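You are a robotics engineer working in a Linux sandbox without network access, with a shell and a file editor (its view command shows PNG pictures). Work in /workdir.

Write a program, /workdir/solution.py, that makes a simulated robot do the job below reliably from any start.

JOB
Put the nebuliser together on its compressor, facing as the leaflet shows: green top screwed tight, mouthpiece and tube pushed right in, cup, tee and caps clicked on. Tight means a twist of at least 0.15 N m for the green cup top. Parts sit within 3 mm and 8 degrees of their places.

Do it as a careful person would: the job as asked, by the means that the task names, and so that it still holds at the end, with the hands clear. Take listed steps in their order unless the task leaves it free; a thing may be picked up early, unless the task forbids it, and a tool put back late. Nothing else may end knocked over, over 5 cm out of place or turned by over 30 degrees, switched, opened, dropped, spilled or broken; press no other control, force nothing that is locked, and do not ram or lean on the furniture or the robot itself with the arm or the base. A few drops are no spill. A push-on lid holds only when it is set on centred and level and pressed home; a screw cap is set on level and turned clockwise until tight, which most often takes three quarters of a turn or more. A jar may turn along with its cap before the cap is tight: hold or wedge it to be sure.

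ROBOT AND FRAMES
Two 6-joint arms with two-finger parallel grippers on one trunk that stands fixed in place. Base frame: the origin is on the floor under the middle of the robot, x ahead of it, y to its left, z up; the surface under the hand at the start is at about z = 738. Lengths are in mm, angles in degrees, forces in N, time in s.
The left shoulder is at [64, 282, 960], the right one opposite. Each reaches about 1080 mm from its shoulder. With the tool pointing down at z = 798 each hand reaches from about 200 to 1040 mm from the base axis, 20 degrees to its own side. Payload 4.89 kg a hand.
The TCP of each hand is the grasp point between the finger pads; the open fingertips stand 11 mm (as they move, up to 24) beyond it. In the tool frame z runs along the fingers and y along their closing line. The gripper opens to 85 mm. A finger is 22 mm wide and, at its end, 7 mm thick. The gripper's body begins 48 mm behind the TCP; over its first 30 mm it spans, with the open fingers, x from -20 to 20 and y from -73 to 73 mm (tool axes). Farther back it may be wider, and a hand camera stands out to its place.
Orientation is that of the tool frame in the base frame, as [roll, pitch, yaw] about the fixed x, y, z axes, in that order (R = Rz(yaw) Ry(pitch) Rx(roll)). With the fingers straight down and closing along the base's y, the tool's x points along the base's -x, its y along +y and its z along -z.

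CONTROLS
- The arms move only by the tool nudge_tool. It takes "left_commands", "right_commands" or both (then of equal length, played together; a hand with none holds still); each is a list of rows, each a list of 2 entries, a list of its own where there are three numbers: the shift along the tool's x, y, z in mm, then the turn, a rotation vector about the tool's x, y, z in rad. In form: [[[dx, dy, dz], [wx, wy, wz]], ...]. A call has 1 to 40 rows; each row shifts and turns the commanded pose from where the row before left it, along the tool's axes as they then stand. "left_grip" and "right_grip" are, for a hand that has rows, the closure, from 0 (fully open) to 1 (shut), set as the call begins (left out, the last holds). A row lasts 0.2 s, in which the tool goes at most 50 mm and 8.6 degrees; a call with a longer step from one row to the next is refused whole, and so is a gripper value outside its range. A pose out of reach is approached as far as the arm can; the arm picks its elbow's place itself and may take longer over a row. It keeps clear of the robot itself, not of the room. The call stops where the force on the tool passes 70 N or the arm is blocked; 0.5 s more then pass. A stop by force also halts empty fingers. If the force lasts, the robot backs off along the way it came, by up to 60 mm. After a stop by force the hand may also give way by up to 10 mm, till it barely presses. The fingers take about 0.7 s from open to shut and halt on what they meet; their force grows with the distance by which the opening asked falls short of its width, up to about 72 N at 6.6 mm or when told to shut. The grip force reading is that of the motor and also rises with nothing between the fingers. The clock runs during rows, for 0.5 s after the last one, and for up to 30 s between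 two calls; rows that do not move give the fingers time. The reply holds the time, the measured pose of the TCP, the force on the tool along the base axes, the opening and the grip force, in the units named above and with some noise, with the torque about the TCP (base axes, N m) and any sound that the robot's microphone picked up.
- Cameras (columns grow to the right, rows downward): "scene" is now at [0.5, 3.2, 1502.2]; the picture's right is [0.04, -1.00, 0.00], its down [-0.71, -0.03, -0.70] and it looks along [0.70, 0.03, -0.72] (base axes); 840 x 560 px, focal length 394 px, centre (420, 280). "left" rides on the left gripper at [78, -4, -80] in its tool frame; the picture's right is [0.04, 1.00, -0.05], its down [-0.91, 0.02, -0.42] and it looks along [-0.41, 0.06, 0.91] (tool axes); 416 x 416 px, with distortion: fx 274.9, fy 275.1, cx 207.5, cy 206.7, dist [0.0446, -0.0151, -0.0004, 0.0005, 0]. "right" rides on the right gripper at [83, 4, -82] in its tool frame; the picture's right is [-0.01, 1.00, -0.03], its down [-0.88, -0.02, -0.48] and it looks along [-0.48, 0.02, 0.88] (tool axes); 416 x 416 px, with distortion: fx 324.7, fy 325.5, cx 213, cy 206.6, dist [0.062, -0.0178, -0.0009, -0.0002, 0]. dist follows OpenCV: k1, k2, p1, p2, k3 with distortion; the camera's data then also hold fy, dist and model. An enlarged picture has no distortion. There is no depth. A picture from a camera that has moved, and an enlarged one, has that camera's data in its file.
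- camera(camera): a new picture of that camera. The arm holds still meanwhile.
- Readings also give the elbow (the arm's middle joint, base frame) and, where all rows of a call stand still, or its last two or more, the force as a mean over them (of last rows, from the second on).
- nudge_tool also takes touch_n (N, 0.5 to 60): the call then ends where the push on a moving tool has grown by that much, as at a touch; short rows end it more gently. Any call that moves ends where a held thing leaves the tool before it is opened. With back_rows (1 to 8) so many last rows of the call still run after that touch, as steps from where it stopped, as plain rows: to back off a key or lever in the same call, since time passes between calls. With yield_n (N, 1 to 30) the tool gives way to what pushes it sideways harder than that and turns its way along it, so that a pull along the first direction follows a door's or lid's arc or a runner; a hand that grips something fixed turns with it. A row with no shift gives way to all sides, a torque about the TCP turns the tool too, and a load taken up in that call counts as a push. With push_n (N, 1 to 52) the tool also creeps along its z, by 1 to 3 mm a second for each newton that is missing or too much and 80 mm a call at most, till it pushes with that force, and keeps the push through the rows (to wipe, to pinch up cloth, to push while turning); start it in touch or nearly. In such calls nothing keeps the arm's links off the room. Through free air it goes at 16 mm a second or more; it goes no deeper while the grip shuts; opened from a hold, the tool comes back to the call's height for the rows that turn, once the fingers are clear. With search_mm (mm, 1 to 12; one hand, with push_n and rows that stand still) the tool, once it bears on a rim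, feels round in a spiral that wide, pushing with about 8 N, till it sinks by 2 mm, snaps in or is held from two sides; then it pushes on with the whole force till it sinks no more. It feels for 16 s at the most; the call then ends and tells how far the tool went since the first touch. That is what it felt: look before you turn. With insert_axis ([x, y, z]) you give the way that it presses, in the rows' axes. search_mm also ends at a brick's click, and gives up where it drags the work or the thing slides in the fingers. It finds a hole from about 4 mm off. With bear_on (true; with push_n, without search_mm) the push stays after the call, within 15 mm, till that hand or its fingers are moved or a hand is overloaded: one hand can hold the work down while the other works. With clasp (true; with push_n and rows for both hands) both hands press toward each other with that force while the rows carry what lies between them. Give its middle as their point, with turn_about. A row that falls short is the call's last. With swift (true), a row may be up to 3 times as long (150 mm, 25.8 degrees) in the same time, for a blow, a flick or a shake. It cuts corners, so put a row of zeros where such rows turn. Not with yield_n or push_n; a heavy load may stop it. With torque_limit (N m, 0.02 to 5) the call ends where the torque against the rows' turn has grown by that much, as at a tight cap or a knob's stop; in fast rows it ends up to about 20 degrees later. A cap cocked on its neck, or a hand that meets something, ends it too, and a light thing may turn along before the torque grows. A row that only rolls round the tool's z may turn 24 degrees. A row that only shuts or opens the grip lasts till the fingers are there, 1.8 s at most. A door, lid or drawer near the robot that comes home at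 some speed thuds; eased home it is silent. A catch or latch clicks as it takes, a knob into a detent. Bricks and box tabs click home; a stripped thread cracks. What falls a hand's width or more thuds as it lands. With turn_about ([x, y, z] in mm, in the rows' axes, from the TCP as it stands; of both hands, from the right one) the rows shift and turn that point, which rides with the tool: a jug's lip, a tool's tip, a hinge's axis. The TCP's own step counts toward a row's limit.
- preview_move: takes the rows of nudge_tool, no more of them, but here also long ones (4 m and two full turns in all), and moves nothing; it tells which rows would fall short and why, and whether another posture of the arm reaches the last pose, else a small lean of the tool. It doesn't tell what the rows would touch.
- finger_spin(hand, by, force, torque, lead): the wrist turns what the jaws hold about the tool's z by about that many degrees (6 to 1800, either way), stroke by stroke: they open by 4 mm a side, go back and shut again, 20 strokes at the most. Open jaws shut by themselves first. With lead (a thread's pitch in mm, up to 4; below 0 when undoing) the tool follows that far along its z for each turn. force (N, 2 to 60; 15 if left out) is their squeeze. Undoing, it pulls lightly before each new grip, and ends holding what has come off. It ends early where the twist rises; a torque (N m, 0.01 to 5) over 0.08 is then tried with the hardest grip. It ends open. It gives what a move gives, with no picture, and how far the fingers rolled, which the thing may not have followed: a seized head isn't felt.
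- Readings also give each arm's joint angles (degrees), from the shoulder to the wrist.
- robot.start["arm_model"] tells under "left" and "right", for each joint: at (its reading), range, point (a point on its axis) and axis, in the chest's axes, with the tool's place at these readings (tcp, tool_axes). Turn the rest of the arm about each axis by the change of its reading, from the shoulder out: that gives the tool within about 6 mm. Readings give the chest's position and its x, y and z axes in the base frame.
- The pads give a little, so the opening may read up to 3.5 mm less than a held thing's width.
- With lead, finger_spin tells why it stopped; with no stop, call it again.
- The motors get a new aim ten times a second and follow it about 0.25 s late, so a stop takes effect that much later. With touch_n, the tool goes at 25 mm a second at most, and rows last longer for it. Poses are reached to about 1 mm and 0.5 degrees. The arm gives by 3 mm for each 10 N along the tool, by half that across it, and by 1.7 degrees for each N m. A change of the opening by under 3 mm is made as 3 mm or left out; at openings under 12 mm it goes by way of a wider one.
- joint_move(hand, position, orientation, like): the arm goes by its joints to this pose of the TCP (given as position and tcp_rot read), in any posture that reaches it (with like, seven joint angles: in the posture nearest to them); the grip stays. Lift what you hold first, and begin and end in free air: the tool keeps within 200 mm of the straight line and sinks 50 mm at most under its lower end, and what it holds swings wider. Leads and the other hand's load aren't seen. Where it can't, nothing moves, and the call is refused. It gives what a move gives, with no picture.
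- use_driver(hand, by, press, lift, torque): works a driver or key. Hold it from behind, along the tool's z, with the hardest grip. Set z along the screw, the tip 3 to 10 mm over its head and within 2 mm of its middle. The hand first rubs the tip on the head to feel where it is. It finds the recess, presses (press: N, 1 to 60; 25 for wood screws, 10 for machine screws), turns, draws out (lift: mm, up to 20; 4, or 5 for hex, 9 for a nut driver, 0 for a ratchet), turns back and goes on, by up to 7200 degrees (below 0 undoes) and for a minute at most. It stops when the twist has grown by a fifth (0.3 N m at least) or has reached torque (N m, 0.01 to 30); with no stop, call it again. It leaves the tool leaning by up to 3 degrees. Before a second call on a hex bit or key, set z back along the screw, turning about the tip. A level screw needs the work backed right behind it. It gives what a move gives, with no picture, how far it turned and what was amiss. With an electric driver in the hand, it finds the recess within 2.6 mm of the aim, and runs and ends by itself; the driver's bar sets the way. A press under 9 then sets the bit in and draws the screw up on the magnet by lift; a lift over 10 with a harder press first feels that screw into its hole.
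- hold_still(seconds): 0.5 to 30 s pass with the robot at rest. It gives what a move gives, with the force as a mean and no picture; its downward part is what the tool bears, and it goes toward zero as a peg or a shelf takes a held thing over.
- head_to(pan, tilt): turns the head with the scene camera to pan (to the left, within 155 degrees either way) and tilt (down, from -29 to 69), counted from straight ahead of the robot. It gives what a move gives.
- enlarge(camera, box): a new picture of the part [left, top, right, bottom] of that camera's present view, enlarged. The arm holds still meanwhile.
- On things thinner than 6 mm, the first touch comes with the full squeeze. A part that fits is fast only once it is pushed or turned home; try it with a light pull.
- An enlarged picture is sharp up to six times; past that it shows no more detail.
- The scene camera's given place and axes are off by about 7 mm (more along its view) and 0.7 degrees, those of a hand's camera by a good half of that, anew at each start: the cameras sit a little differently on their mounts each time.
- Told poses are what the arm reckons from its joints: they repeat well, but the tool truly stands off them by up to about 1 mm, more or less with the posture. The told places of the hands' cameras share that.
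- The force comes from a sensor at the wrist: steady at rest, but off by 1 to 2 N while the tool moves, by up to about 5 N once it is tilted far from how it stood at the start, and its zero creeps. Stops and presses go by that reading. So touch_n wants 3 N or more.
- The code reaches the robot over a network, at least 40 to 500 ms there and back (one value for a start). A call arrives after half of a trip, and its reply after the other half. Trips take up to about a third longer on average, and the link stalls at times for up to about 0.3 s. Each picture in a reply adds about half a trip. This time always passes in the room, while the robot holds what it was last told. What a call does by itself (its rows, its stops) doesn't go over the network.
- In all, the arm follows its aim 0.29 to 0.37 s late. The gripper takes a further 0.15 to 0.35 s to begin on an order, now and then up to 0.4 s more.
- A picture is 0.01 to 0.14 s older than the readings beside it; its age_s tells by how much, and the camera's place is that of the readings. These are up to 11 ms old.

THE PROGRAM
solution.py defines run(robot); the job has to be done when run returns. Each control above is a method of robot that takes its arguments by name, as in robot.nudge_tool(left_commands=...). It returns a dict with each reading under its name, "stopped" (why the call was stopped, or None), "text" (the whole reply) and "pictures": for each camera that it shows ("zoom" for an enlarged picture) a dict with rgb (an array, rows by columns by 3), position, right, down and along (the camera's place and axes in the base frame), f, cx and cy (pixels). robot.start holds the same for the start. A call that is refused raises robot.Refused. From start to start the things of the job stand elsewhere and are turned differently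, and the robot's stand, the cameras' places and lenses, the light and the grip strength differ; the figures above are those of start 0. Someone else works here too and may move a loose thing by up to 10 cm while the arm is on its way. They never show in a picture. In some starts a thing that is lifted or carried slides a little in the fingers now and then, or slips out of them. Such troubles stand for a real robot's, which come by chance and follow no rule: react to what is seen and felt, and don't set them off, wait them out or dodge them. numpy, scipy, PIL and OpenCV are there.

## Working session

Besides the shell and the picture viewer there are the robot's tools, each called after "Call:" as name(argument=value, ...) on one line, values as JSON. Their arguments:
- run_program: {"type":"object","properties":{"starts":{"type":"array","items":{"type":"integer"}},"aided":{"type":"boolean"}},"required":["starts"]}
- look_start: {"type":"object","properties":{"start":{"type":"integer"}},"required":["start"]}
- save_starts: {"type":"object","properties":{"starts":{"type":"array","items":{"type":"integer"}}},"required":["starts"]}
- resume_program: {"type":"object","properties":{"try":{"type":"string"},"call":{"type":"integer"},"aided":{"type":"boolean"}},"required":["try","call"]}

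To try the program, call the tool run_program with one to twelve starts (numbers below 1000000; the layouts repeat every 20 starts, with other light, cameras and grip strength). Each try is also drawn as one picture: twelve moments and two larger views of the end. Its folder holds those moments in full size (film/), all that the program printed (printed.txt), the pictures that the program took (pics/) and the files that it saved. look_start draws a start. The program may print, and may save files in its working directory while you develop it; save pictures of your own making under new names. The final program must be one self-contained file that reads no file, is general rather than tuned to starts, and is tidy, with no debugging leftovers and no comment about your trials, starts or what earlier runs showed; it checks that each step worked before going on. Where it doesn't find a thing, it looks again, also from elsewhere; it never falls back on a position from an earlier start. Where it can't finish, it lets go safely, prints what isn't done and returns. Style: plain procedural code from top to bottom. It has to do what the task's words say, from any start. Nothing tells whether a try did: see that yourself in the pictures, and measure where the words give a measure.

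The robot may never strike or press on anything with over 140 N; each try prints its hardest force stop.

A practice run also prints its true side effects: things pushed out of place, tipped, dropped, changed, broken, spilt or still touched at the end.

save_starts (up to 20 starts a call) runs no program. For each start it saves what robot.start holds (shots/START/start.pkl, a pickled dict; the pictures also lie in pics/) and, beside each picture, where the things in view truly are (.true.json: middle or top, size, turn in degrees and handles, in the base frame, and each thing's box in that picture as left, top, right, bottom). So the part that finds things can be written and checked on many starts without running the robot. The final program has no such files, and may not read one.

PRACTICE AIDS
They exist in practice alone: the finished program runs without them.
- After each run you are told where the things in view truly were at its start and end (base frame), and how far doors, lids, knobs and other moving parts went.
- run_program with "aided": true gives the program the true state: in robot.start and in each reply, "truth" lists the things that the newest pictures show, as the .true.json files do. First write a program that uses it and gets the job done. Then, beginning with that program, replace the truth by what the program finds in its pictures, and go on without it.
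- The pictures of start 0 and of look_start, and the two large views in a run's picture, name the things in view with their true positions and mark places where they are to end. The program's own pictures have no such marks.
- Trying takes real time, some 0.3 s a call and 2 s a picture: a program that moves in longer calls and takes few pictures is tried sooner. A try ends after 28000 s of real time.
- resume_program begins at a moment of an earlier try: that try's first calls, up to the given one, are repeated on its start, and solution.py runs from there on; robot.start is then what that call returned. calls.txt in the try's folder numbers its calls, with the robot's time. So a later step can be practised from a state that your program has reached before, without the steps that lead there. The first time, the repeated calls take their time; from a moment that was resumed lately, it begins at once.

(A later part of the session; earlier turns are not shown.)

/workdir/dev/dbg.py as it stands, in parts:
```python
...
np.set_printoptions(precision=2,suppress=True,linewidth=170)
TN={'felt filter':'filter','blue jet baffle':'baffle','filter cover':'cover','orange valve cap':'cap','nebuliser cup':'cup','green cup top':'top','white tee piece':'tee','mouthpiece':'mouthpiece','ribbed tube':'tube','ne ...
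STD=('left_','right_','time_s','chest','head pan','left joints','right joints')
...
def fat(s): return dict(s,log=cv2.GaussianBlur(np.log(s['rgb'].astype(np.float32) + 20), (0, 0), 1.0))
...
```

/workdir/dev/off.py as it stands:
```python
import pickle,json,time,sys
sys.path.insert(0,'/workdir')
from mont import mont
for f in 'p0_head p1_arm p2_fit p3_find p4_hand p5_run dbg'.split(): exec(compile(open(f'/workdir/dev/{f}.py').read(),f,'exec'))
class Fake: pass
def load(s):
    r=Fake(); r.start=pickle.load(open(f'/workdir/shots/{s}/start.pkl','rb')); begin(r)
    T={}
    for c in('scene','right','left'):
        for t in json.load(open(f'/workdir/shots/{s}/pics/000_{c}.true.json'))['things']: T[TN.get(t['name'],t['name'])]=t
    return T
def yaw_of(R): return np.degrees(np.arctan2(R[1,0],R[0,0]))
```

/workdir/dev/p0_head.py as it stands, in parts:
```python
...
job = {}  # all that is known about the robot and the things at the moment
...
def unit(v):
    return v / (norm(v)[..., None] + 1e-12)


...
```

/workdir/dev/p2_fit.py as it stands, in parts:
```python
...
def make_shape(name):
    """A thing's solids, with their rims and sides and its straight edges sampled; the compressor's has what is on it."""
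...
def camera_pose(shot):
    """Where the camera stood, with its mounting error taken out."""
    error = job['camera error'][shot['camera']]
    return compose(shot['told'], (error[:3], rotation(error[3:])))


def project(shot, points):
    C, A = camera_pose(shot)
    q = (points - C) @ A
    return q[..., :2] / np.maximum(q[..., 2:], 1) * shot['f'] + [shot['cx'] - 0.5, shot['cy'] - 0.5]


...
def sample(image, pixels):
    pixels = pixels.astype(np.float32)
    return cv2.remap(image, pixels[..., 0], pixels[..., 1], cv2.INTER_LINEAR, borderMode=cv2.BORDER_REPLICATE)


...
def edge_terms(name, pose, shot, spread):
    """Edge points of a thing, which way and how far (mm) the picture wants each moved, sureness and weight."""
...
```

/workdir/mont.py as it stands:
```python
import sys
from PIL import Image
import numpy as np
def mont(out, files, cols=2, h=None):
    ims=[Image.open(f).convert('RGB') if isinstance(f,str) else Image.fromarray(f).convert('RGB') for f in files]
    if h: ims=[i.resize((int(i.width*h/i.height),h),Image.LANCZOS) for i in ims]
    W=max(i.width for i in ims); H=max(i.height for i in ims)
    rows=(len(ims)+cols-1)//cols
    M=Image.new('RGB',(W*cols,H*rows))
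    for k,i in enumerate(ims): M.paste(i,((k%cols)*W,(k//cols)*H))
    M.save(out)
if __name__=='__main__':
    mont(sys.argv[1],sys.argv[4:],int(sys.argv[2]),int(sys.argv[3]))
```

```bash
cd /workdir && grep -v "^   rec .* scene\|^OFF\|roll 30" runs/017_start0/log.txt | cut -c1-130 | grep -v "left the tool\|fit take\|grip\|follow_comp" | head -220
```

```text
cal 0.70 0.7s 0.9480 [738.96  19.06 804.  ] [-0.59  1.07 -3.93  0.29 -0.18 -0.11] [ 0.99 -4.45  2.54 -0.43 -0.08 -0.46]
   fit find_rack rack d [-11.1   2.6   0. ] [ 0. -0. -0.] 0.43 
   fit find_rack rack d [-11.3   2.6   0. ] [ 0. -0. -0.] 0.68 
   fit find_rack rack d [-18.6   2.1  -0. ] [ 0.  0. -0.] 0.28 
   rec cap right 2 [ 863. -138.  738.] -> [ 851.8 -136.1  743.4] (2, -1) 0.80 col 0.75 0.2s
   rec top left 2 [616. 326. 738.] -> [605.1 326.3 755.5] (0, -3) 0.73 col 0.49 0.5s
   rec baffle left 2 [639. 154. 738.] -> [629.2 154.3 758.2] (0, -1) 0.78 col 0.68 0.2s
   rec tube right 2 [ 790. -189.  738.] -> [ 780.6 -187.7  749.9] (90, 97) 0.78 col 0.83 1.7s
   rec filter left 2 [899. 235. 738.] -> [885.9 236.  747.3] (0, 0) 0.77 col 0.45 0.1s
   rec tee left 2 [904. 159. 738.] -> [891.6 160.4 750.8] (101, 73) 0.79 col 0.56 1.2s
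   rec mouthpiece right 2 [ 814. -337.  738.] -> [ 805.  -335.3  753.7] (107, -50) 0.79 col 0.65 0.8s
   rec cup right 2 [618. -13. 738.] -> [608.9 -11.8 755.8] (90, 4) 0.74 col 0.83 0.3s
   rec cover right 2 [ 623. -250.  738.] -> [ 614.4 -249.3  749.4] (0, 155) 0.80 col 0.73 0.3s
  plan 107 filter seat left lean 0>0 tip [-0.   0.  10.7] room 8.0
   fit has_slid filter d [-0.6  0.1  0. ] [-0.4 -0.5  0. ] 0.67 
  adv 141 7 short 0.1 F 7.5 aside 0.8
   fit inspect filter d [-0.5  0.   0.5] [ 0.4  0.7 -0.3] 0.76 [-0.3  0.5 -0.3] ax [-0.7  0.4] yaw -89.5
   fit inspect filter d [-0.5  0.   0.4] [ 0.4  0.7 -0.3] 0.76 [-0.3  0.5 -0.3] ax [-0.7  0.4] yaw -89.5
DONE filter 152 242.3
  plan 153 cover seat right lean 0>0 tip [0.  0.  4.8] room 8.0
   fit has_slid cover d [0.1 0.3 0.1] [ 0.1 -0.8  0.3] 0.80 
  adv 193 7 short 1.7 F 9.0 aside 1.6
   ! 221 heard: snap
  adv 221 56 short -0.5 F 43.9 aside 4.6
   fit inspect cover d [1.1 0.2 1.2] [0.6 0.  1.4] 0.82 [ 0.5 -0.3  0.5] ax [-0.  -0.2] yaw -1.8
   fit inspect cover d [ 0.4  0.3 -0.6] [0.6 0.  1.4] 0.82 [ 0.5 -0.3  0.5] ax [-0.  -0.2] yaw -1.8
DONE cover 232 332.8
  plan cup True none 0.1s
  plan 233 cup transfer right lean 38>54 tip [ 0.8 -2.8 21.6] room 6.3
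   fit has_slid cup d [-0.   0.1 -0. ] [-0.  -0.4 -0.1] 0.81 
  adv 255 2.5 short 0.2 F 3.2 aside 0.4
   rec cup left 2 [560.  20. 738.] -> [560.6  20.3 759.1] (2, -3) 0.75 col 0.66 0.4s
  plan 266 cup seat left lean 0>0 tip [-0.   0.  15.7] room 8.0
   fit has_slid cup d [-2.4  0.9  0.1] [-1.4 -2.3 -0. ] 0.65 
   fit has_slid cup d [-10.1   0.2   1.4] [ -0.2 -10.9  -0.1] 0.62 
cup: the cup slid in the fingers
   fit has_slid cup d [ 0.3  0.3 -0. ] [-0.3 -0.7 -0.2] 0.63 
  adv 299 2.5 short -2.0 F 5.3 aside 2.0
   rec cup left 2 [560.  20. 738.] -> [554.2  26.7 760. ] (1, -3) 0.77 col 0.59 0.4s
  plan 317 cup seat left lean 0>0 tip [-0.   0.  15.7] room 8.0
   fit has_slid cup d [-0.8  0.8  0.1] [-1.1 -0.9  0. ] 0.65 
   fit has_slid cup d [-10.6   0.2   1.8] [ -0.1 -12.   -0. ] 0.63 
cup: the cup slid in the fingers
   fit has_slid cup d [-0.   0.5 -0. ] [-0.4 -0.6 -0.2] 0.60 
  adv 348 2.5 short -1.3 F 7.1 aside 1.9
   rec cup left 2 [560.  20. 738.] -> [543.3  28.  765.2] (175, 3) 0.42 col 0.59 0.4s
cup: the cup did not stay where it was put
   rec cup left 2 [551.  27. 738.] -> [542.   28.1 759.7] (1, -3) 0.79 col 0.64 0.4s
  plan 372 cup seat left lean 0>0 tip [-0.   0.  16.2] room 8.0
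   fit has_slid cup d [-1.8  1.1  0.1] [-1.6 -1.8  0. ] 0.64 
   fit has_slid cup d [-10.3   0.2   1.9] [ -0.2 -11.6  -0. ] 0.64 
  adv 405 7 short 9.5 F 7.2 aside 2.7
   ! 408 the left tool went since the first touch: [4.2, -1.3, -1.1]
  adv 410 14 short 8.3 F 15.3 aside 1.8
cup: the cup did not slide onto its seat
   fit has_slid cup d [ 0.3  0.2 -0. ] [-0.2 -0.7 -0.1] 0.63 
  adv 426 2.5 short -2.0 F 4.8 aside 2.1
   rec cup left 2 [560.  20. 738.] -> [546.6  27.5 759.7] (0, -3) 0.80 col 0.62 0.4s
  plan 444 cup seat left lean 0>0 tip [-0.   0.  16.2] room 8.0
   fit has_slid cup d [-2.5  1.   0.1] [-1.3 -2.3 -0. ] 0.63 
   fit has_slid cup d [-9.9  0.2  0.9] [ -0.2 -11.1  -0. ] 0.62 
  adv 478 7 short 10.2 F 8.4 aside 2.5
   ! 481 the left tool went since the first touch: [-5.1, 3.9, -0.5]
  adv 483 14 short 9.6 F 15.7 aside 6.7
cup: the cup did not slide onto its seat
   fit has_slid cup d [ 1.2 -0.1 -0. ] [-0.2 -0.8 -0.1] 0.63 
   fit has_slid cup d [ 0.6 -0.  -0.3] [-0.1 -4.  -0. ] 0.69 
  adv 500 2.5 short -0.9 F 4.4 aside 1.0
   rec cup left 2 [560.  20. 738.] -> [553.3  24.1 759.5] (1, -3) 0.77 col 0.62 0.4s
  plan 517 cup seat left lean 0>0 tip [-0.   0.  16.2] room 8.0
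   fit has_slid cup d [-2.   1.1  0.1] [-1.5 -2.   0. ] 0.64 
   fit has_slid cup d [-10.1   0.2   1.4] [ -0.2 -11.2  -0. ] 0.62 
  adv 552 7 short 9.1 F 10.3 aside 2.9
   ! 555 the left tool went since the first touch: [-7.1, -1.9, 0.3]
  adv 557 14 short 9.2 F 15.8 aside 2.4
cup: the cup did not slide onto its seat
   fit has_slid cup d [-0.  -0.1 -0.1] [-0.3 -1.1 -0.2] 0.62 
  adv 572 2.5 short -2.1 F 2.6 aside 0.1
   rec cup left 2 [560.  20. 738.] -> [552.8  22.7 759.5] (1, -3) 0.75 col 0.64 0.4s
  plan 590 cup seat left lean 0>0 tip [-0.   0.  16.2] room 8.0
   fit has_slid cup d [-1.8  1.2  0.1] [-1.5 -2.   0. ] 0.65 
   fit has_slid cup d [-10.1   0.2   1.6] [  0.  -11.7  -0. ] 0.65 
  adv 624 7 short 9.2 F 7.2 aside 1.9
   ! 627 the left tool went since the first touch: [5.8, -4.0, -7.7]
  adv 634 14 short -2.5 F 14.5 aside 2.3
   ! 652 heard: snap
  adv 652 56 short 0.5 F 18.0 aside 3.0
   fit inspect cup d [ 0.5  0.6 -4.6] [ 3.  -2.2  0.9] 0.35 [1.8 5.9 3.2] ax [-1.  -4.3] yaw -61.3
   fit inspect cup d [-0.3 -0.1  0.5] [0.1 0.7 1.3] 0.67 [-0.1  0.4 -0.4] ax [ 0.  -0.3] yaw -61.2
DONE cup 664 879.3
  plan 665 baffle seat left lean 0>0 tip [-0.   0.  31.6] room 8.0
   fit has_slid baffle d [0.3 0.1 0. ] [ 0.  -0.2 -0. ] 0.80 
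  adv 714 7 short -0.9 F 10.6 aside 1.4
   fit inspect baffle d [-0.3  0.3 -0.2] [ 0.3  0.4 -0.1] 0.81 [-0.6  0.3 -0.6] ax [ 0. -0.] yaw -74.9
   fit inspect baffle d [-0.5  0.4  0.7] [ 0.2  0.4 -0.1] 0.81 [-0.7  0.3 -0.6] ax [ 0. -0.] yaw -74.9
DONE baffle 725 946.1
  plan 726 top seat left lean 0>0 tip [-0.   0.   1.8] room 8.0
   fit has_slid top d [-0.  -0.1  0.1] [-0.1 -0.5  0. ] 0.81 
  adv 769 7 short 3.7 F 7.8 aside 0.7
    roll -180 T 0.01 z 1.5 [ 0.6  0.2 -0.7]
    roll -180 T 0.00 z 0.3 [ 0.8 -0.7 -1.4]
    roll -180 T 0.01 z -0.3 [ 0.5  0.1 -1. ]
    roll 1 T 0.14 z -0.6 [-0.5  1.1  5. ]
    roll 1 T 0.13 z -0.7 [-1.1  0.7  5.4]
    roll 1 T 0.14 z -0.7 [-0.6  1.1  5.6]
    roll 1 T 0.14 z -0.7 [-0.3  0.1  5. ]
    roll 1 T 0.14 z -0.7 [-0.8  0.7  5.1]
    roll 1 T 0.14 z -0.7 [-1.3  0.2  5.1]
    roll 1 T 0.33 z -0.7 [-0.7 -0.4  4.9]
    roll 1 T 0.74 z -0.7 [-1.  -0.7  5. ]
   fit inspect top d [ 0.  -0.4 -0.4] [ 0.2 -0.3 -0.2] 0.79 [-0.   0.1 -0.3] ax [ 0.  -0.2] yaw -66.7
   fit inspect top d [-0.  -0.   0.3] [ 0.3 -0.3 -0.1] 0.79 [-0.   0.1 -0.3] ax [ 0.  -0.2] yaw -66.8
DONE top 820 1104.9
  plan tee True none 0.0s
  plan tee False none 0.0s
  plan 822 tee transfer left lean 0>0 tip [ 0.  -4.9 30.8] room 8.0
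   fit has_slid tee d [-0.2  0.2  0.1] [ 0.1 -0.1 -0. ] 0.73 
  adv 849 2.5 short -0.7 F 4.2 aside 1.7
   rec tee left 2 [580. 160. 738.] -> [579.9 161.  750.6] (101, 73) 0.77 col 0.71 1.0s
  plan tee True none 0.0s
  plan tee False none 0.1s
  plan 859 tee transfer left lean 0>0 tip [ 0.  -4.9 30.8] room 8.0
   fit has_slid tee d [-0.3  0.1  0.1] [ 0.1 -0.3 -0. ] 0.73 
  adv 886 2.5 short -1.1 F 5.3 aside 1.6
   rec tee left 2 [580. 160. 738.] -> [579.2 159.4 750.4] (101, 73) 0.77 col 0.66 1.0s
  plan tee True none 0.0s
  plan tee False none 0.1s
  plan 896 tee transfer left lean 0>0 tip [ 0.  -4.9 30.8] room 8.0
   fit has_slid tee d [ 0.4 -0.1  0.1] [ 0.2  0.1 -0.1] 0.73 
  adv 919 2.5 short -0.7 F 2.6 aside 0.9
   rec tee left 2 [580. 160. 738.] -> [578.8 160.4 750.6] (101, 73) 0.77 col 0.75 0.9s
  plan tee True none 0.0s
  plan tee False none 0.1s
  plan 929 tee transfer left lean 0>0 tip [ 0.  -4.9 30.8] room 8.0
   fit has_slid tee d [ 0.1 -0.3  0.1] [ 0. -0. -0.] 0.74 
  adv 951 2.5 short -0.9 F 3.0 aside 0.2
   rec tee left 2 [580. 160. 738.] -> [579.8 160.1 750.2] (101, 73) 0.76 col 0.71 1.0s
  plan tee True none 0.0s
  plan tee False none 0.1s
  plan 961 tee transfer left lean 0>0 tip [-0.  -4.9 30.8] room 8.0
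   fit has_slid tee d [-0.1  0.2 -0. ] [ 0.1 -0.  -0. ] 0.73 
  adv 988 2.5 short -1.3 F 4.5 aside 2.2
   rec tee left 2 [580. 160. 738.] -> [579.7 160.1 750.7] (101, 73) 0.77 col 0.68 1.1s
tee: the tee could not be turned the right way
  plan tee True none 0.0s
  plan tee False none 0.1s
  plan 1005 tee transfer left lean 0>0 tip [-0.  -4.9 30.8] room 8.0
   fit has_slid tee d [0.  0.  0.1] [-0.1 -0.1 -0. ] 0.73 
  adv 1032 2.5 short -0.9 F 4.9 aside 0.7
   rec tee left 2 [580. 160. 738.] -> [579.8 160.1 750.4] (101, 73) 0.77 col 0.69 1.1s
  plan tee True none 0.0s
  plan tee False none 0.1s
  plan 1042 tee transfer left lean 0>0 tip [ 0.  -4.9 30.8] room 8.0
   fit has_slid tee d [ 0.2  0.1 -0.1] [-0.   0.2 -0.1] 0.74 
  adv 1069 2.5 short -1.1 F 4.4 aside 1.4
   rec tee left 2 [580. 160. 738.] -> [579.  161.  750.3] (101, 74) 0.77 col 0.57 1.1s
  plan tee True none 0.0s
  plan tee False none 0.1s
  plan 1079 tee transfer left lean 0>0 tip [ 0.  -4.9 30.8] room 8.0
   fit has_slid tee d [-0.2  0.2  0. ] [-0.1 -0.   0.1] 0.73 
  adv 1103 2.5 short -1.2 F 5.4 aside 1.3
   rec tee left 2 [580. 160. 738.] -> [579.8 159.9 750.5] (101, 74) 0.77 col 0.62 1.0s
  plan tee True none 0.0s
  plan tee False none 0.1s
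  plan 1114 tee transfer left lean 0>0 tip [ 0.  -4.9 30.8] room 8.0
   fit has_slid tee d [-0.4  0.1  0. ] [-0.1  0.  -0. ] 0.74 
  adv 1141 2.5 short -1.0 F 3.1 aside 0.4
   rec tee left 2 [580. 160. 738.] -> [580.1 159.9 750.4] (101, 74) 0.77 col 0.70 1.0s
  plan tee True none 0.0s
  plan tee False none 0.1s
  plan 1151 tee transfer left lean 0>0 tip [ 0.  -4.9 30.8] room 8.0
   fit has_slid tee d [-0.1 -0.1 -0. ] [ 0.   0.1 -0. ] 0.72 
  adv 1175 2.5 short -0.8 F 4.9 aside 1.3
   rec tee left 2 [580. 160. 738.] -> [579.4 159.9 750.8] (101, 74) 0.77 col 0.64 1.0s
tee: the tee could not be turned the right way
  plan tee True none 0.0s
  plan tee False none 0.1s
  plan 1192 tee transfer left lean 0>0 tip [-0.  -4.9 30.8] room 8.0
   fit has_slid tee d [-0.   0.5  0.1] [-0.1 -0.1 -0.1] 0.73 
  adv 1219 2.5 short -0.7 F 3.6 aside 3.2
   rec tee left 2 [580. 160. 738.] -> [579.  160.5 750.5] (101, 74) 0.77 col 0.65 0.9s
  plan tee True none 0.0s
  plan tee False none 0.1s
  plan 1229 tee transfer left lean 0>0 tip [ 0.  -4.9 30.8] room 8.0
   fit has_slid tee d [-0.4 -0.1  0.1] [-0.  -0.1  0.1] 0.72 
  adv 1256 2.5 short -1.3 F 7.7 aside 2.3
   rec tee left 2 [580. 160. 738.] -> [579.1 160.4 750.3] (101, 74) 0.76 col 0.68 0.9s
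  plan tee True none 0.0s
  plan tee False none 0.1s
  plan 1266 tee transfer left lean 0>0 tip [ 0.  -4.9 30.8] room 8.0
   fit has_slid tee d [ 0.1  0.3 -0. ] [ 0.   0.1 -0.1] 0.74 
  adv 1289 2.5 short -0.9 F 3.5 aside 0.3
   rec tee left 2 [580. 160. 738.] -> [579.6 160.2 750.2] (101, 74) 0.77 col 0.67 1.0s
  plan tee True none 0.0s
  plan tee False none 0.1s
  plan 1299 tee transfer left lean 0>0 tip [ 0.  -4.9 30.8] room 8.0
   fit has_slid tee d [ 0.3 -0.1 -0. ] [-0.1 -0.  -0.1] 0.71 
  adv 1326 2.5 short -1.2 F 5.1 aside 1.5
   rec tee left 2 [580. 160. 738.] -> [579.1 159.  750.5] (101, 74) 0.77 col 0.68 0.9s
  plan tee True none 0.0s
  plan tee False none 0.1s
  plan 1336 tee transfer left lean 0>0 tip [ 0.  -4.9 30.8] room 8.0
   fit has_slid tee d [-0.1 -0.   0.1] [ 0.1 -0.1 -0.1] 0.73 
  adv 1359 2.5 short -1.1 F 5.3 aside 1.1
   rec tee left 2 [580. 160. 738.] -> [579.2 160.2 750.6] (101, 74) 0.77 col 0.66 1.0s
tee: the tee could not be turned the right way
  plan tee True none 0.0s
  plan tee False none 0.1s
  plan 1376 tee transfer left lean 0>0 tip [ 0.  -4.9 30.8] room 8.0
   fit has_slid tee d [-0.1  0.1  0. ] [-0.2  0.1  0. ] 0.72 
  adv 1402 2.5 short -1.1 F 6.2 aside 2.2
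   rec tee left 2 [580. 160. 738.] -> [579.4 159.8 750.7] (101, 74) 0.77 col 0.60 0.9s
  plan tee True none 0.0s
  plan tee False none 0.1s
  plan 1412 tee transfer left lean 0>0 tip [ 0.  -4.9 30.8] room 8.0
   fit has_slid tee d [ 0.  -0.2  0. ] [0.1 0.2 0. ] 0.73 
  adv 1435 2.5 short -0.7 F 4.9 aside 0.9
   rec tee left 2 [580. 160. 738.] -> [579.6 159.9 750.4] (101, 74) 0.77 col 0.68 0.9s
  plan tee True none 0.0s
  plan tee False none 0.1s
```

```bash
cd /workdir && grep -v "^   rec .* scene\|roll 30" runs/017_start0/log.txt | cut -c1-150 | sed -n '/tee seat/,$p' | grep -v "left the tool\|fit take\|follow_comp\|^OFF [a-z]* [1-3] " | head -70
```

```text
  plan 1674 tee seat left lean 0>0 tip [ 0.  -0.  21.4] room 8.0
  grip tee 0.2 42.9
   fit has_slid tee d [ 0.3  0.2 -0. ] [0.1 0.3 0.2] 0.74 
  adv 1715 7 short 0.4 F 10.0 aside 1.5
   ! 1732 heard: snap
  adv 1732 56 short 0.3 F 20.7 aside 2.2
   fit inspect tee d [0.4 0.5 0.8] [-0.2  0.3  0.4] 0.72 [ 0.2 -0.2 -0.3] ax [-0.1  0.5] yaw -0.5
   fit inspect tee d [ 0.3 -0.1  0.2] [-0.2  0.3  0.4] 0.72 [ 0.2 -0.2 -0.3] ax [-0.1  0.5] yaw -0.5
DONE tee 1742 2196.5
  plan 1743 cap seat right lean 0>0 tip [-0.  -0.   1.8] room 8.0
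OFF right 14 [-0.36  2.32 -0.89] [-0.2   0.36  0.3 ] [10.7, 58.3, 0.0, 50.7, 108.7, 90.1, -4.6] 
  grip cap -0.0 42.0
   fit has_slid cap d [-0.3  0.   0. ] [ 0.  -0.2  0. ] 0.80 
  adv 1779 7 short 1.7 F 7.6 aside 0.5
   ! 1804 heard: snap
  adv 1804 56 short -0.4 F 37.9 aside 3.0
OFF right 4 [0.77 0.22 8.09] [ 0.25 -0.43  0.1 ] [23.4, 46.3, 0.0, 52.6, 99.3, 89.9, -6.8] 
   fit inspect cap d [ 0.1 -0.5  0.9] [-0.  -0.   0.5] 0.81 [0.2 0.1 0.9] ax [-0.1  0.1] yaw -60.8
   fit inspect cap d [ 0.1 -0.1 -0.9] [-0.1 -0.   0.5] 0.81 [0.2 0.1 0.9] ax [-0.1  0.1] yaw -60.7
DONE cap 1816 2280.2
  plan 1817 mouthpiece seat right lean 16>5 tip [ 0.  -5.3 36.5] room 7.5
  grip mouthpiece 0.9 56.1
   fit has_slid mouthpiece d [-0.1 -0.   0. ] [ 0.3 -0.1 -0.1] 0.75 
  brace False left [ 0.  0. -1.]
  adv 1857 15 short -5.4 F 12.9 aside 10.0
  adv 1860 24 short -10.5 F 11.3 aside 8.3
   fit inspect mouthpiece d [-0.3 -0.2  5.3] [23.5  1.  -1.9] 0.30 [-0.4  3.7 -0.6] ax [-1.8  3.1] yaw -23.2
   fit inspect mouthpiece d [-1.3 -0.1  8.6] [18.1 -6.3 -0.8] 0.41 [ 0.3 -8.2  2.7] ax [-1.2  9.3] yaw -16.5
mouthpiece: the mouthpiece is not right home
  plan 1887 mouthpiece seat right lean 20>2 tip [ 0.  -5.5 39.2] room 8.0
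  grip mouthpiece 0.0 48.1
OFF right 5 [ 0.82 -1.08 15.46] [-0.91 -0.46  0.13] [28.0, 58.9, 0.0, 32.7, 95.1, 91.1, -34.0] 
mouthpiece: the right hand fell short
   fit has_slid mouthpiece d [ 0.6 -3.4 -2.3] [-0.2  4.4 -4.3] 0.26 
   fit has_slid mouthpiece d [-8.1  0.  -1.5] [-0.1 11.3 -0.1] 0.40 
  adv 1911 2.5 short 3.8 F 3.9 aside 1.7
   rec mouthpiece left 2 [560.  40. 738.] -> [560.   43.5 749.1] (101, 122) 0.79 col 0.48 0.7s
  plan 1929 mouthpiece seat right lean 1>11 tip [-0.  -7.4 37.4] room 8.0
  grip mouthpiece 0.4 55.7
OFF right 18 [-0.66  1.06  7.21] [ 0.15 -0.41 -0.25] [25.3, 52.4, 0.0, 48.4, 109.1, 82.0, -45.9] 
mouthpiece: the right hand fell short
   fit has_slid mouthpiece d [ 0.2 -1.6 -1.7] [-0.9  3.3 -3.9] 0.29 
   fit has_slid mouthpiece d [ -6.4   0.5 -14.3] [0.9 8.8 1.4] 0.54 
  adv 1956 2.5 short 13.7 F 5.9 aside 1.5
OFF right 5 [ 0.36  0.02 -7.74] [-0.48  0.51  0.  ] [30.3, 34.4, 0.0, 100.5, 144.0, 87.8, -12.8] 
   rec mouthpiece left 2 [560.  40. 738.] -> [556.6  38.4 748.9] (101, 133) 0.78 col 0.61 0.7s
  plan 1977 mouthpiece seat right lean 1>11 tip [ 0.  -7.4 37.4] room 8.0
  grip mouthpiece 0.4 56.4
OFF right 18 [0.78 2.25 4.75] [0.21 0.1  0.23] [25.4, 53.7, 0.0, 46.0, 106.7, 82.2, -45.8] 
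   fit has_slid mouthpiece d [-0.3  2.7 -1.6] [0.3 3.1 2.1] 0.32 
   fit has_slid mouthpiece d [-4.4  0.9 13. ] [ -0.2 -17.5   1.6] 0.38 
  brace False left [-0.    0.01 -1.  ]
  adv 2023 15 short -5.4 F 1.8 aside 3.1
  adv 2026 24 short -10.5 F 1.4 aside 2.3
   fit inspect mouthpiece d [-0.7 -0.4 -0.9] [ 9.3 -2.2 -8.9] 0.13 [ -9.9   6.1 -23.9] ax [12.5  3.1] yaw -10.5
   fit inspect mouthpiece d [-2.6  0.3 -1.4] [ -2. -19.   1.] 0.12 [0.8 1.8 2.2] ax [ 3.5 18.1] yaw 5.1
mouthpiece: the mouthpiece is not seen on its seat
   rec mouthpiece left 2 [665. 214. 738.] -> [653.9 214.9 749.5] (101, 131) 0.80 col 0.51 0.8s
  plan 2051 mouthpiece seat left lean 1>11 tip [ 0.  -7.4 37.4] room 8.0
  grip mouthpiece 0.4 56.2
   fit has_slid mouthpiece d [-0.2  0.4  0.1] [ 0.  -0.1 -0.2] 0.74 
  brace False right [ 0.01 -0.01 -1.  ]
  adv 2096 15 short -5.4 F 6.9 aside 2.3
  adv 2100 24 short -11.5 F 6.6 aside 0.6
   fit inspect mouthpiece d [2.8 0.3 4.7] [-6.3  2.4  3.9] 0.18 [-0.5 -6.5 -3.5] ax [-3.   4.3] yaw 5.8
   fit inspect mouthpiece d [ 4.  -0.3  3.8] [-0.1 -2.1  5.2] 0.26 [ 2.5 -4.5 -2. ] ax [-5.2  2.1] yaw -1.1
mouthpiece: the mouthpiece is not seen on its seat
OFF left 13 [-1.42 -2.52 -0.42] [-0.06  0.19  0.16] [13.2, 54.7, 0.0, 53.1, 107.6, 89.9, -58.8] 
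   rec mouthpiece left 2 [836. 104. 738.] -> [822.6 104.2 749. ] (101, 96) 0.78 col 0.31 0.8s
  plan 2134 mouthpiece seat left lean 1>11 tip [-0.  -7.4 40.4] room 8.0
```

```bash
cd /workdir && cat > /tmp/v1.py <<'E'
exec(open('/workdir/dev/off.py').read())
def draw(name,pose,shot,col=(255,0,0),im=None,k=1):
    im=cv2.resize(shot['rgb'].astype('u1'),None,fx=k,fy=k) if im is None else im
    X,a,o,s,w=edge_terms(name,pose,shot,0.5)
    for p,ww in zip(project(shot,X),w):
        if ww>0: cv2.circle(im,tuple(np.round((p+.5)*k-.5).astype(int)),0,col,-1)
    return im
def ctx(e):
    job['done']=e[7]; job['poses']['compressor']=e[8]; job['shapes']['compressor']=make_shape('compressor')
def get(run,s):
    load(s%20); job.update(pickle.load(open(f'/workdir/runs/{run:03d}_start{s}/job.pkl','rb'))); return job['saved']
E
cat > /tmp/v2.py <<'E'
exec(open('/tmp/v1.py').read())
S=get(17,0)
es=[e for e in S if e[0]=='fit' and e[2]=='cup']
ims=[]
for e in es[3:7]:
    ctx(e); sh=fat(e[5][0]); print(e[1],e[4][1])
    ims.append(draw('cup',e[4][0],sh,(255,0,0),draw('cup',e[3],sh,(0,255,0))))
mont('/tmp/a.png',ims,4,416)
E
python3 /tmp/v2.py
```

```text
take 0.7947932700659965
take 0.7711708228872307
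has_slid 0.6456516586842654
has_slid 0.6246790599591545
```

View /tmp/a.png

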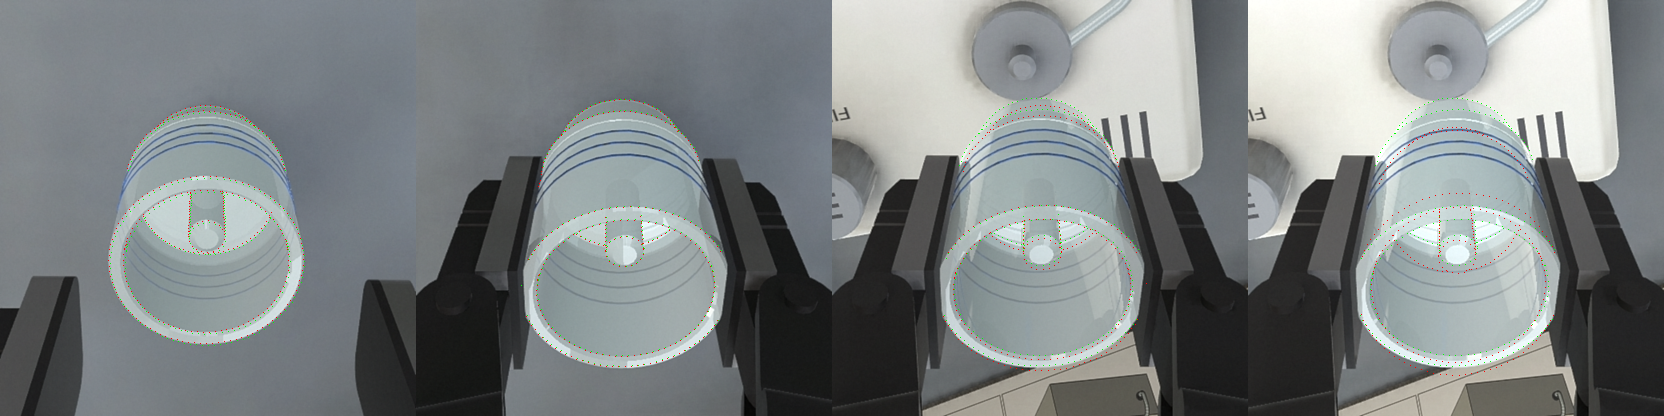

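```bash
cd /workdir
cp /tmp/v1.py dev/v1.py
cat > /tmp/v2.py <<'E'
exec(open('/tmp/v1.py').read())
for st in (0,8):
    S=get(17,st)
    if st==0:
      for e in [e for e in S if e[0]=='rec' and e[1]=='cup'][:4]:
        for sh in e[2]:
            sh=fat(sh); P,R=e[5][0]; C=camera_pose(sh)[0]; d=unit((C-P)-R[:,2]*((C-P)@R[:,2]))
            z=np.arange(13,48,.1); X=P+(d*19.5+z[:,None]*R[:,2])*job['scale']
            v=sample(sh['log'],project(sh,X)[None])[0,:,0]; v=v-ndimage.gaussian_filter(v,15)
            print([round(z[i],1) for i in range(1,len(z)-1) if v[i]<-.1 and v[i]==v[max(i-8,0):i+8].min()])
    out=[]
    for e in [e for e in S if e[0]=='fit' and e[1]=='has_slid']:
        if st==8 and e[6]<620: continue
        ctx(e); sh=fat(e[5][0])
        r=[]
        for sp in (.35,.6):
            X,a,o,s,w=edge_terms(e[2],e[3],sh,sp); r.append((s*w).sum()/(w.sum()+5))
        if e[2]!='tee' or np.random.rand()<.2: out.append('%s %.2f %.2f>%.2f'%(e[2],*r,e[4][1]))
    print(' | '.join(out))
for s in range(20):
    T=load(s); t=T['compressor']; print(s,{k:v for k,v in t.items() if k not in('name','size')})
E
python3 /tmp/v2.py
```

```text
[np.float64(16.6), np.float64(21.8), np.float64(26.6), np.float64(31.6)]
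[np.float64(21.7), np.float64(26.5), np.float64(31.5)]
[np.float64(20.8), np.float64(26.0), np.float64(30.9)]
[np.float64(20.8), np.float64(25.7), np.float64(31.1)]
[np.float64(21.2)]
[np.float64(21.9), np.float64(27.4), np.float64(32.0)]
[]
[]
filter 0.61 0.73>0.67 | cover 0.77 0.81>0.80 | cup 0.80 0.83>0.81 | cup 0.66 0.73>0.65 | cup 0.66 0.72>0.62 | cup 0.59 0.71>0.63 | cup 0.69 0.74>0.65 | cup 0.69 0.74>0.63 | cup 0.60 0.71>0.60 | cup 0.68 0.74>0.64 | cup 0.69 0.74>0.64 | cup 0.59 0.71>0.63 | cup 0.65 0.71>0.63 | cup 0.65 0.71>0.62 | cup 0.48 0.62>0.63 | cup 0.48 0.62>0.69 | cup 0.67 0.73>0.64 | cup 0.67 0.73>0.62 | cup 0.57 0.70>0.62 | cup 0.68 0.74>0.65 | cup 0.68 0.73>0.65 | baffle 0.78 0.83>0.80 | top 0.79 0.84>0.81 | tee 0.72 0.78>0.74 | tee 0.72 0.78>0.74 | cap 0.80 0.83>0.80 | mouthpiece 0.75 0.79>0.75 | mouthpiece 0.14 0.19>0.26 | mouthpiece 0.14 0.19>0.40 | mouthpiece 0.26 0.33>0.29 | mouthpiece 0.25 0.33>0.54 | mouthpiece 0.32 0.40>0.32 | mouthpiece 0.32 0.40>0.38 | mouthpiece 0.69 0.79>0.74 | mouthpiece 0.68 0.79>0.75
cup 0.43 0.60>0.81 | cup 0.61 0.74>0.73 | cup 0.61 0.74>0.58 | cup 0.57 0.70>0.55 | cup 0.61 0.75>0.71 | baffle 0.79 0.84>0.81 | top 0.78 0.84>0.80 | cap 0.51 0.72>0.79 | cap 0.50 0.71>0.76 | cap 0.74 0.81>0.77 | cap 0.70 0.81>0.74
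0 {'centre': [735.0, -4.0, 781.0], 'yaw': -109.0, 'tilt': 0, 'foot_top_z': [738.0, 824.0], 'box': [-3, 219, 71, 311]}
1 {'centre': [636.0, -14.0, 795.0], 'yaw': -98.0, 'tilt': 0, 'foot_top_z': [750.0, 839.0], 'box': [-25, 167, 121, 278]}
2 {'centre': [647.0, -8.0, 791.0], 'yaw': 143.0, 'tilt': 0, 'foot_top_z': [743.0, 840.0], 'box': [-14, 107, 80, 264]}
3 {'centre': [709.0, 54.0, 792.0], 'yaw': 107.0, 'tilt': 0, 'foot_top_z': [744.0, 840.0], 'box': [13, 139, 166, 260]}
4 {'centre': [722.0, 4.0, 776.0], 'yaw': -169.0, 'tilt': 0, 'foot_top_z': [732.0, 821.0], 'box': [-4, 192, 17, 256]}
5 {'centre': [686.0, -1.0, 791.0], 'yaw': -95.0, 'tilt': 0, 'foot_top_z': [747.0, 835.0], 'box': [-15, 205, 81, 299]}
6 {'centre': [771.0, -146.0, 791.0], 'yaw': 84.0, 'tilt': 0, 'foot_top_z': [748.0, 835.0], 'box': [-11, 219, 120, 313]}
7 {'centre': [636.0, -124.0, 794.0], 'yaw': -75.0, 'tilt': 0, 'foot_top_z': [746.0, 842.0], 'box': [-11, 66, 49, 182]}
8 {'centre': [613.0, 59.0, 776.0], 'yaw': -106.0, 'tilt': 0, 'foot_top_z': [732.0, 820.0]}
9 {'centre': [690.0, 18.0, 785.0], 'yaw': -23.0, 'tilt': 0, 'foot_top_z': [742.0, 828.0], 'box': [-1, 196, 91, 332]}
10 {'centre': [680.0, -77.0, 785.0], 'yaw': -4.0, 'tilt': 0, 'foot_top_z': [737.0, 834.0], 'box': [-13, 182, 75, 342]}
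11 {'centre': [600.0, 13.0, 790.0], 'yaw': -7.0, 'tilt': 0, 'foot_top_z': [747.0, 834.0], 'box': [-2, 159, 103, 293]}
12 {'centre': [693.0, -54.0, 790.0], 'yaw': -90.0, 'tilt': 0, 'foot_top_z': [742.0, 837.0], 'box': [-18, 193, 69, 287]}
13 {'centre': [707.0, 60.0, 792.0], 'yaw': -106.0, 'tilt': 0, 'foot_top_z': [748.0, 837.0], 'box': [-9, 161, 67, 283]}
14 {'centre': [615.0, 40.0, 788.0], 'yaw': -80.0, 'tilt': 0, 'foot_top_z': [741.0, 835.0], 'box': [-6, 117, 27, 217]}
15 {'centre': [618.0, -19.0, 791.0], 'yaw': -173.0, 'tilt': 0, 'foot_top_z': [748.0, 834.0]}
16 {'centre': [667.0, -128.0, 785.0], 'yaw': -8.0, 'tilt': 0, 'foot_top_z': [741.0, 829.0], 'box': [-9, 85, 38, 236]}
17 {'centre': [685.0, 6.0, 794.0], 'yaw': 124.0, 'tilt': 0, 'foot_top_z': [749.0, 840.0]}
18 {'centre': [777.0, -66.0, 784.0], 'yaw': 177.0, 'tilt': 0, 'foot_top_z': [737.0, 832.0], 'box': [-11, 261, 83, 385]}
19 {'centre': [640.0, 49.0, 780.0], 'yaw': -98.0, 'tilt': 0, 'foot_top_z': [734.0, 825.0], 'box': [-14, 127, 18, 234]}
```

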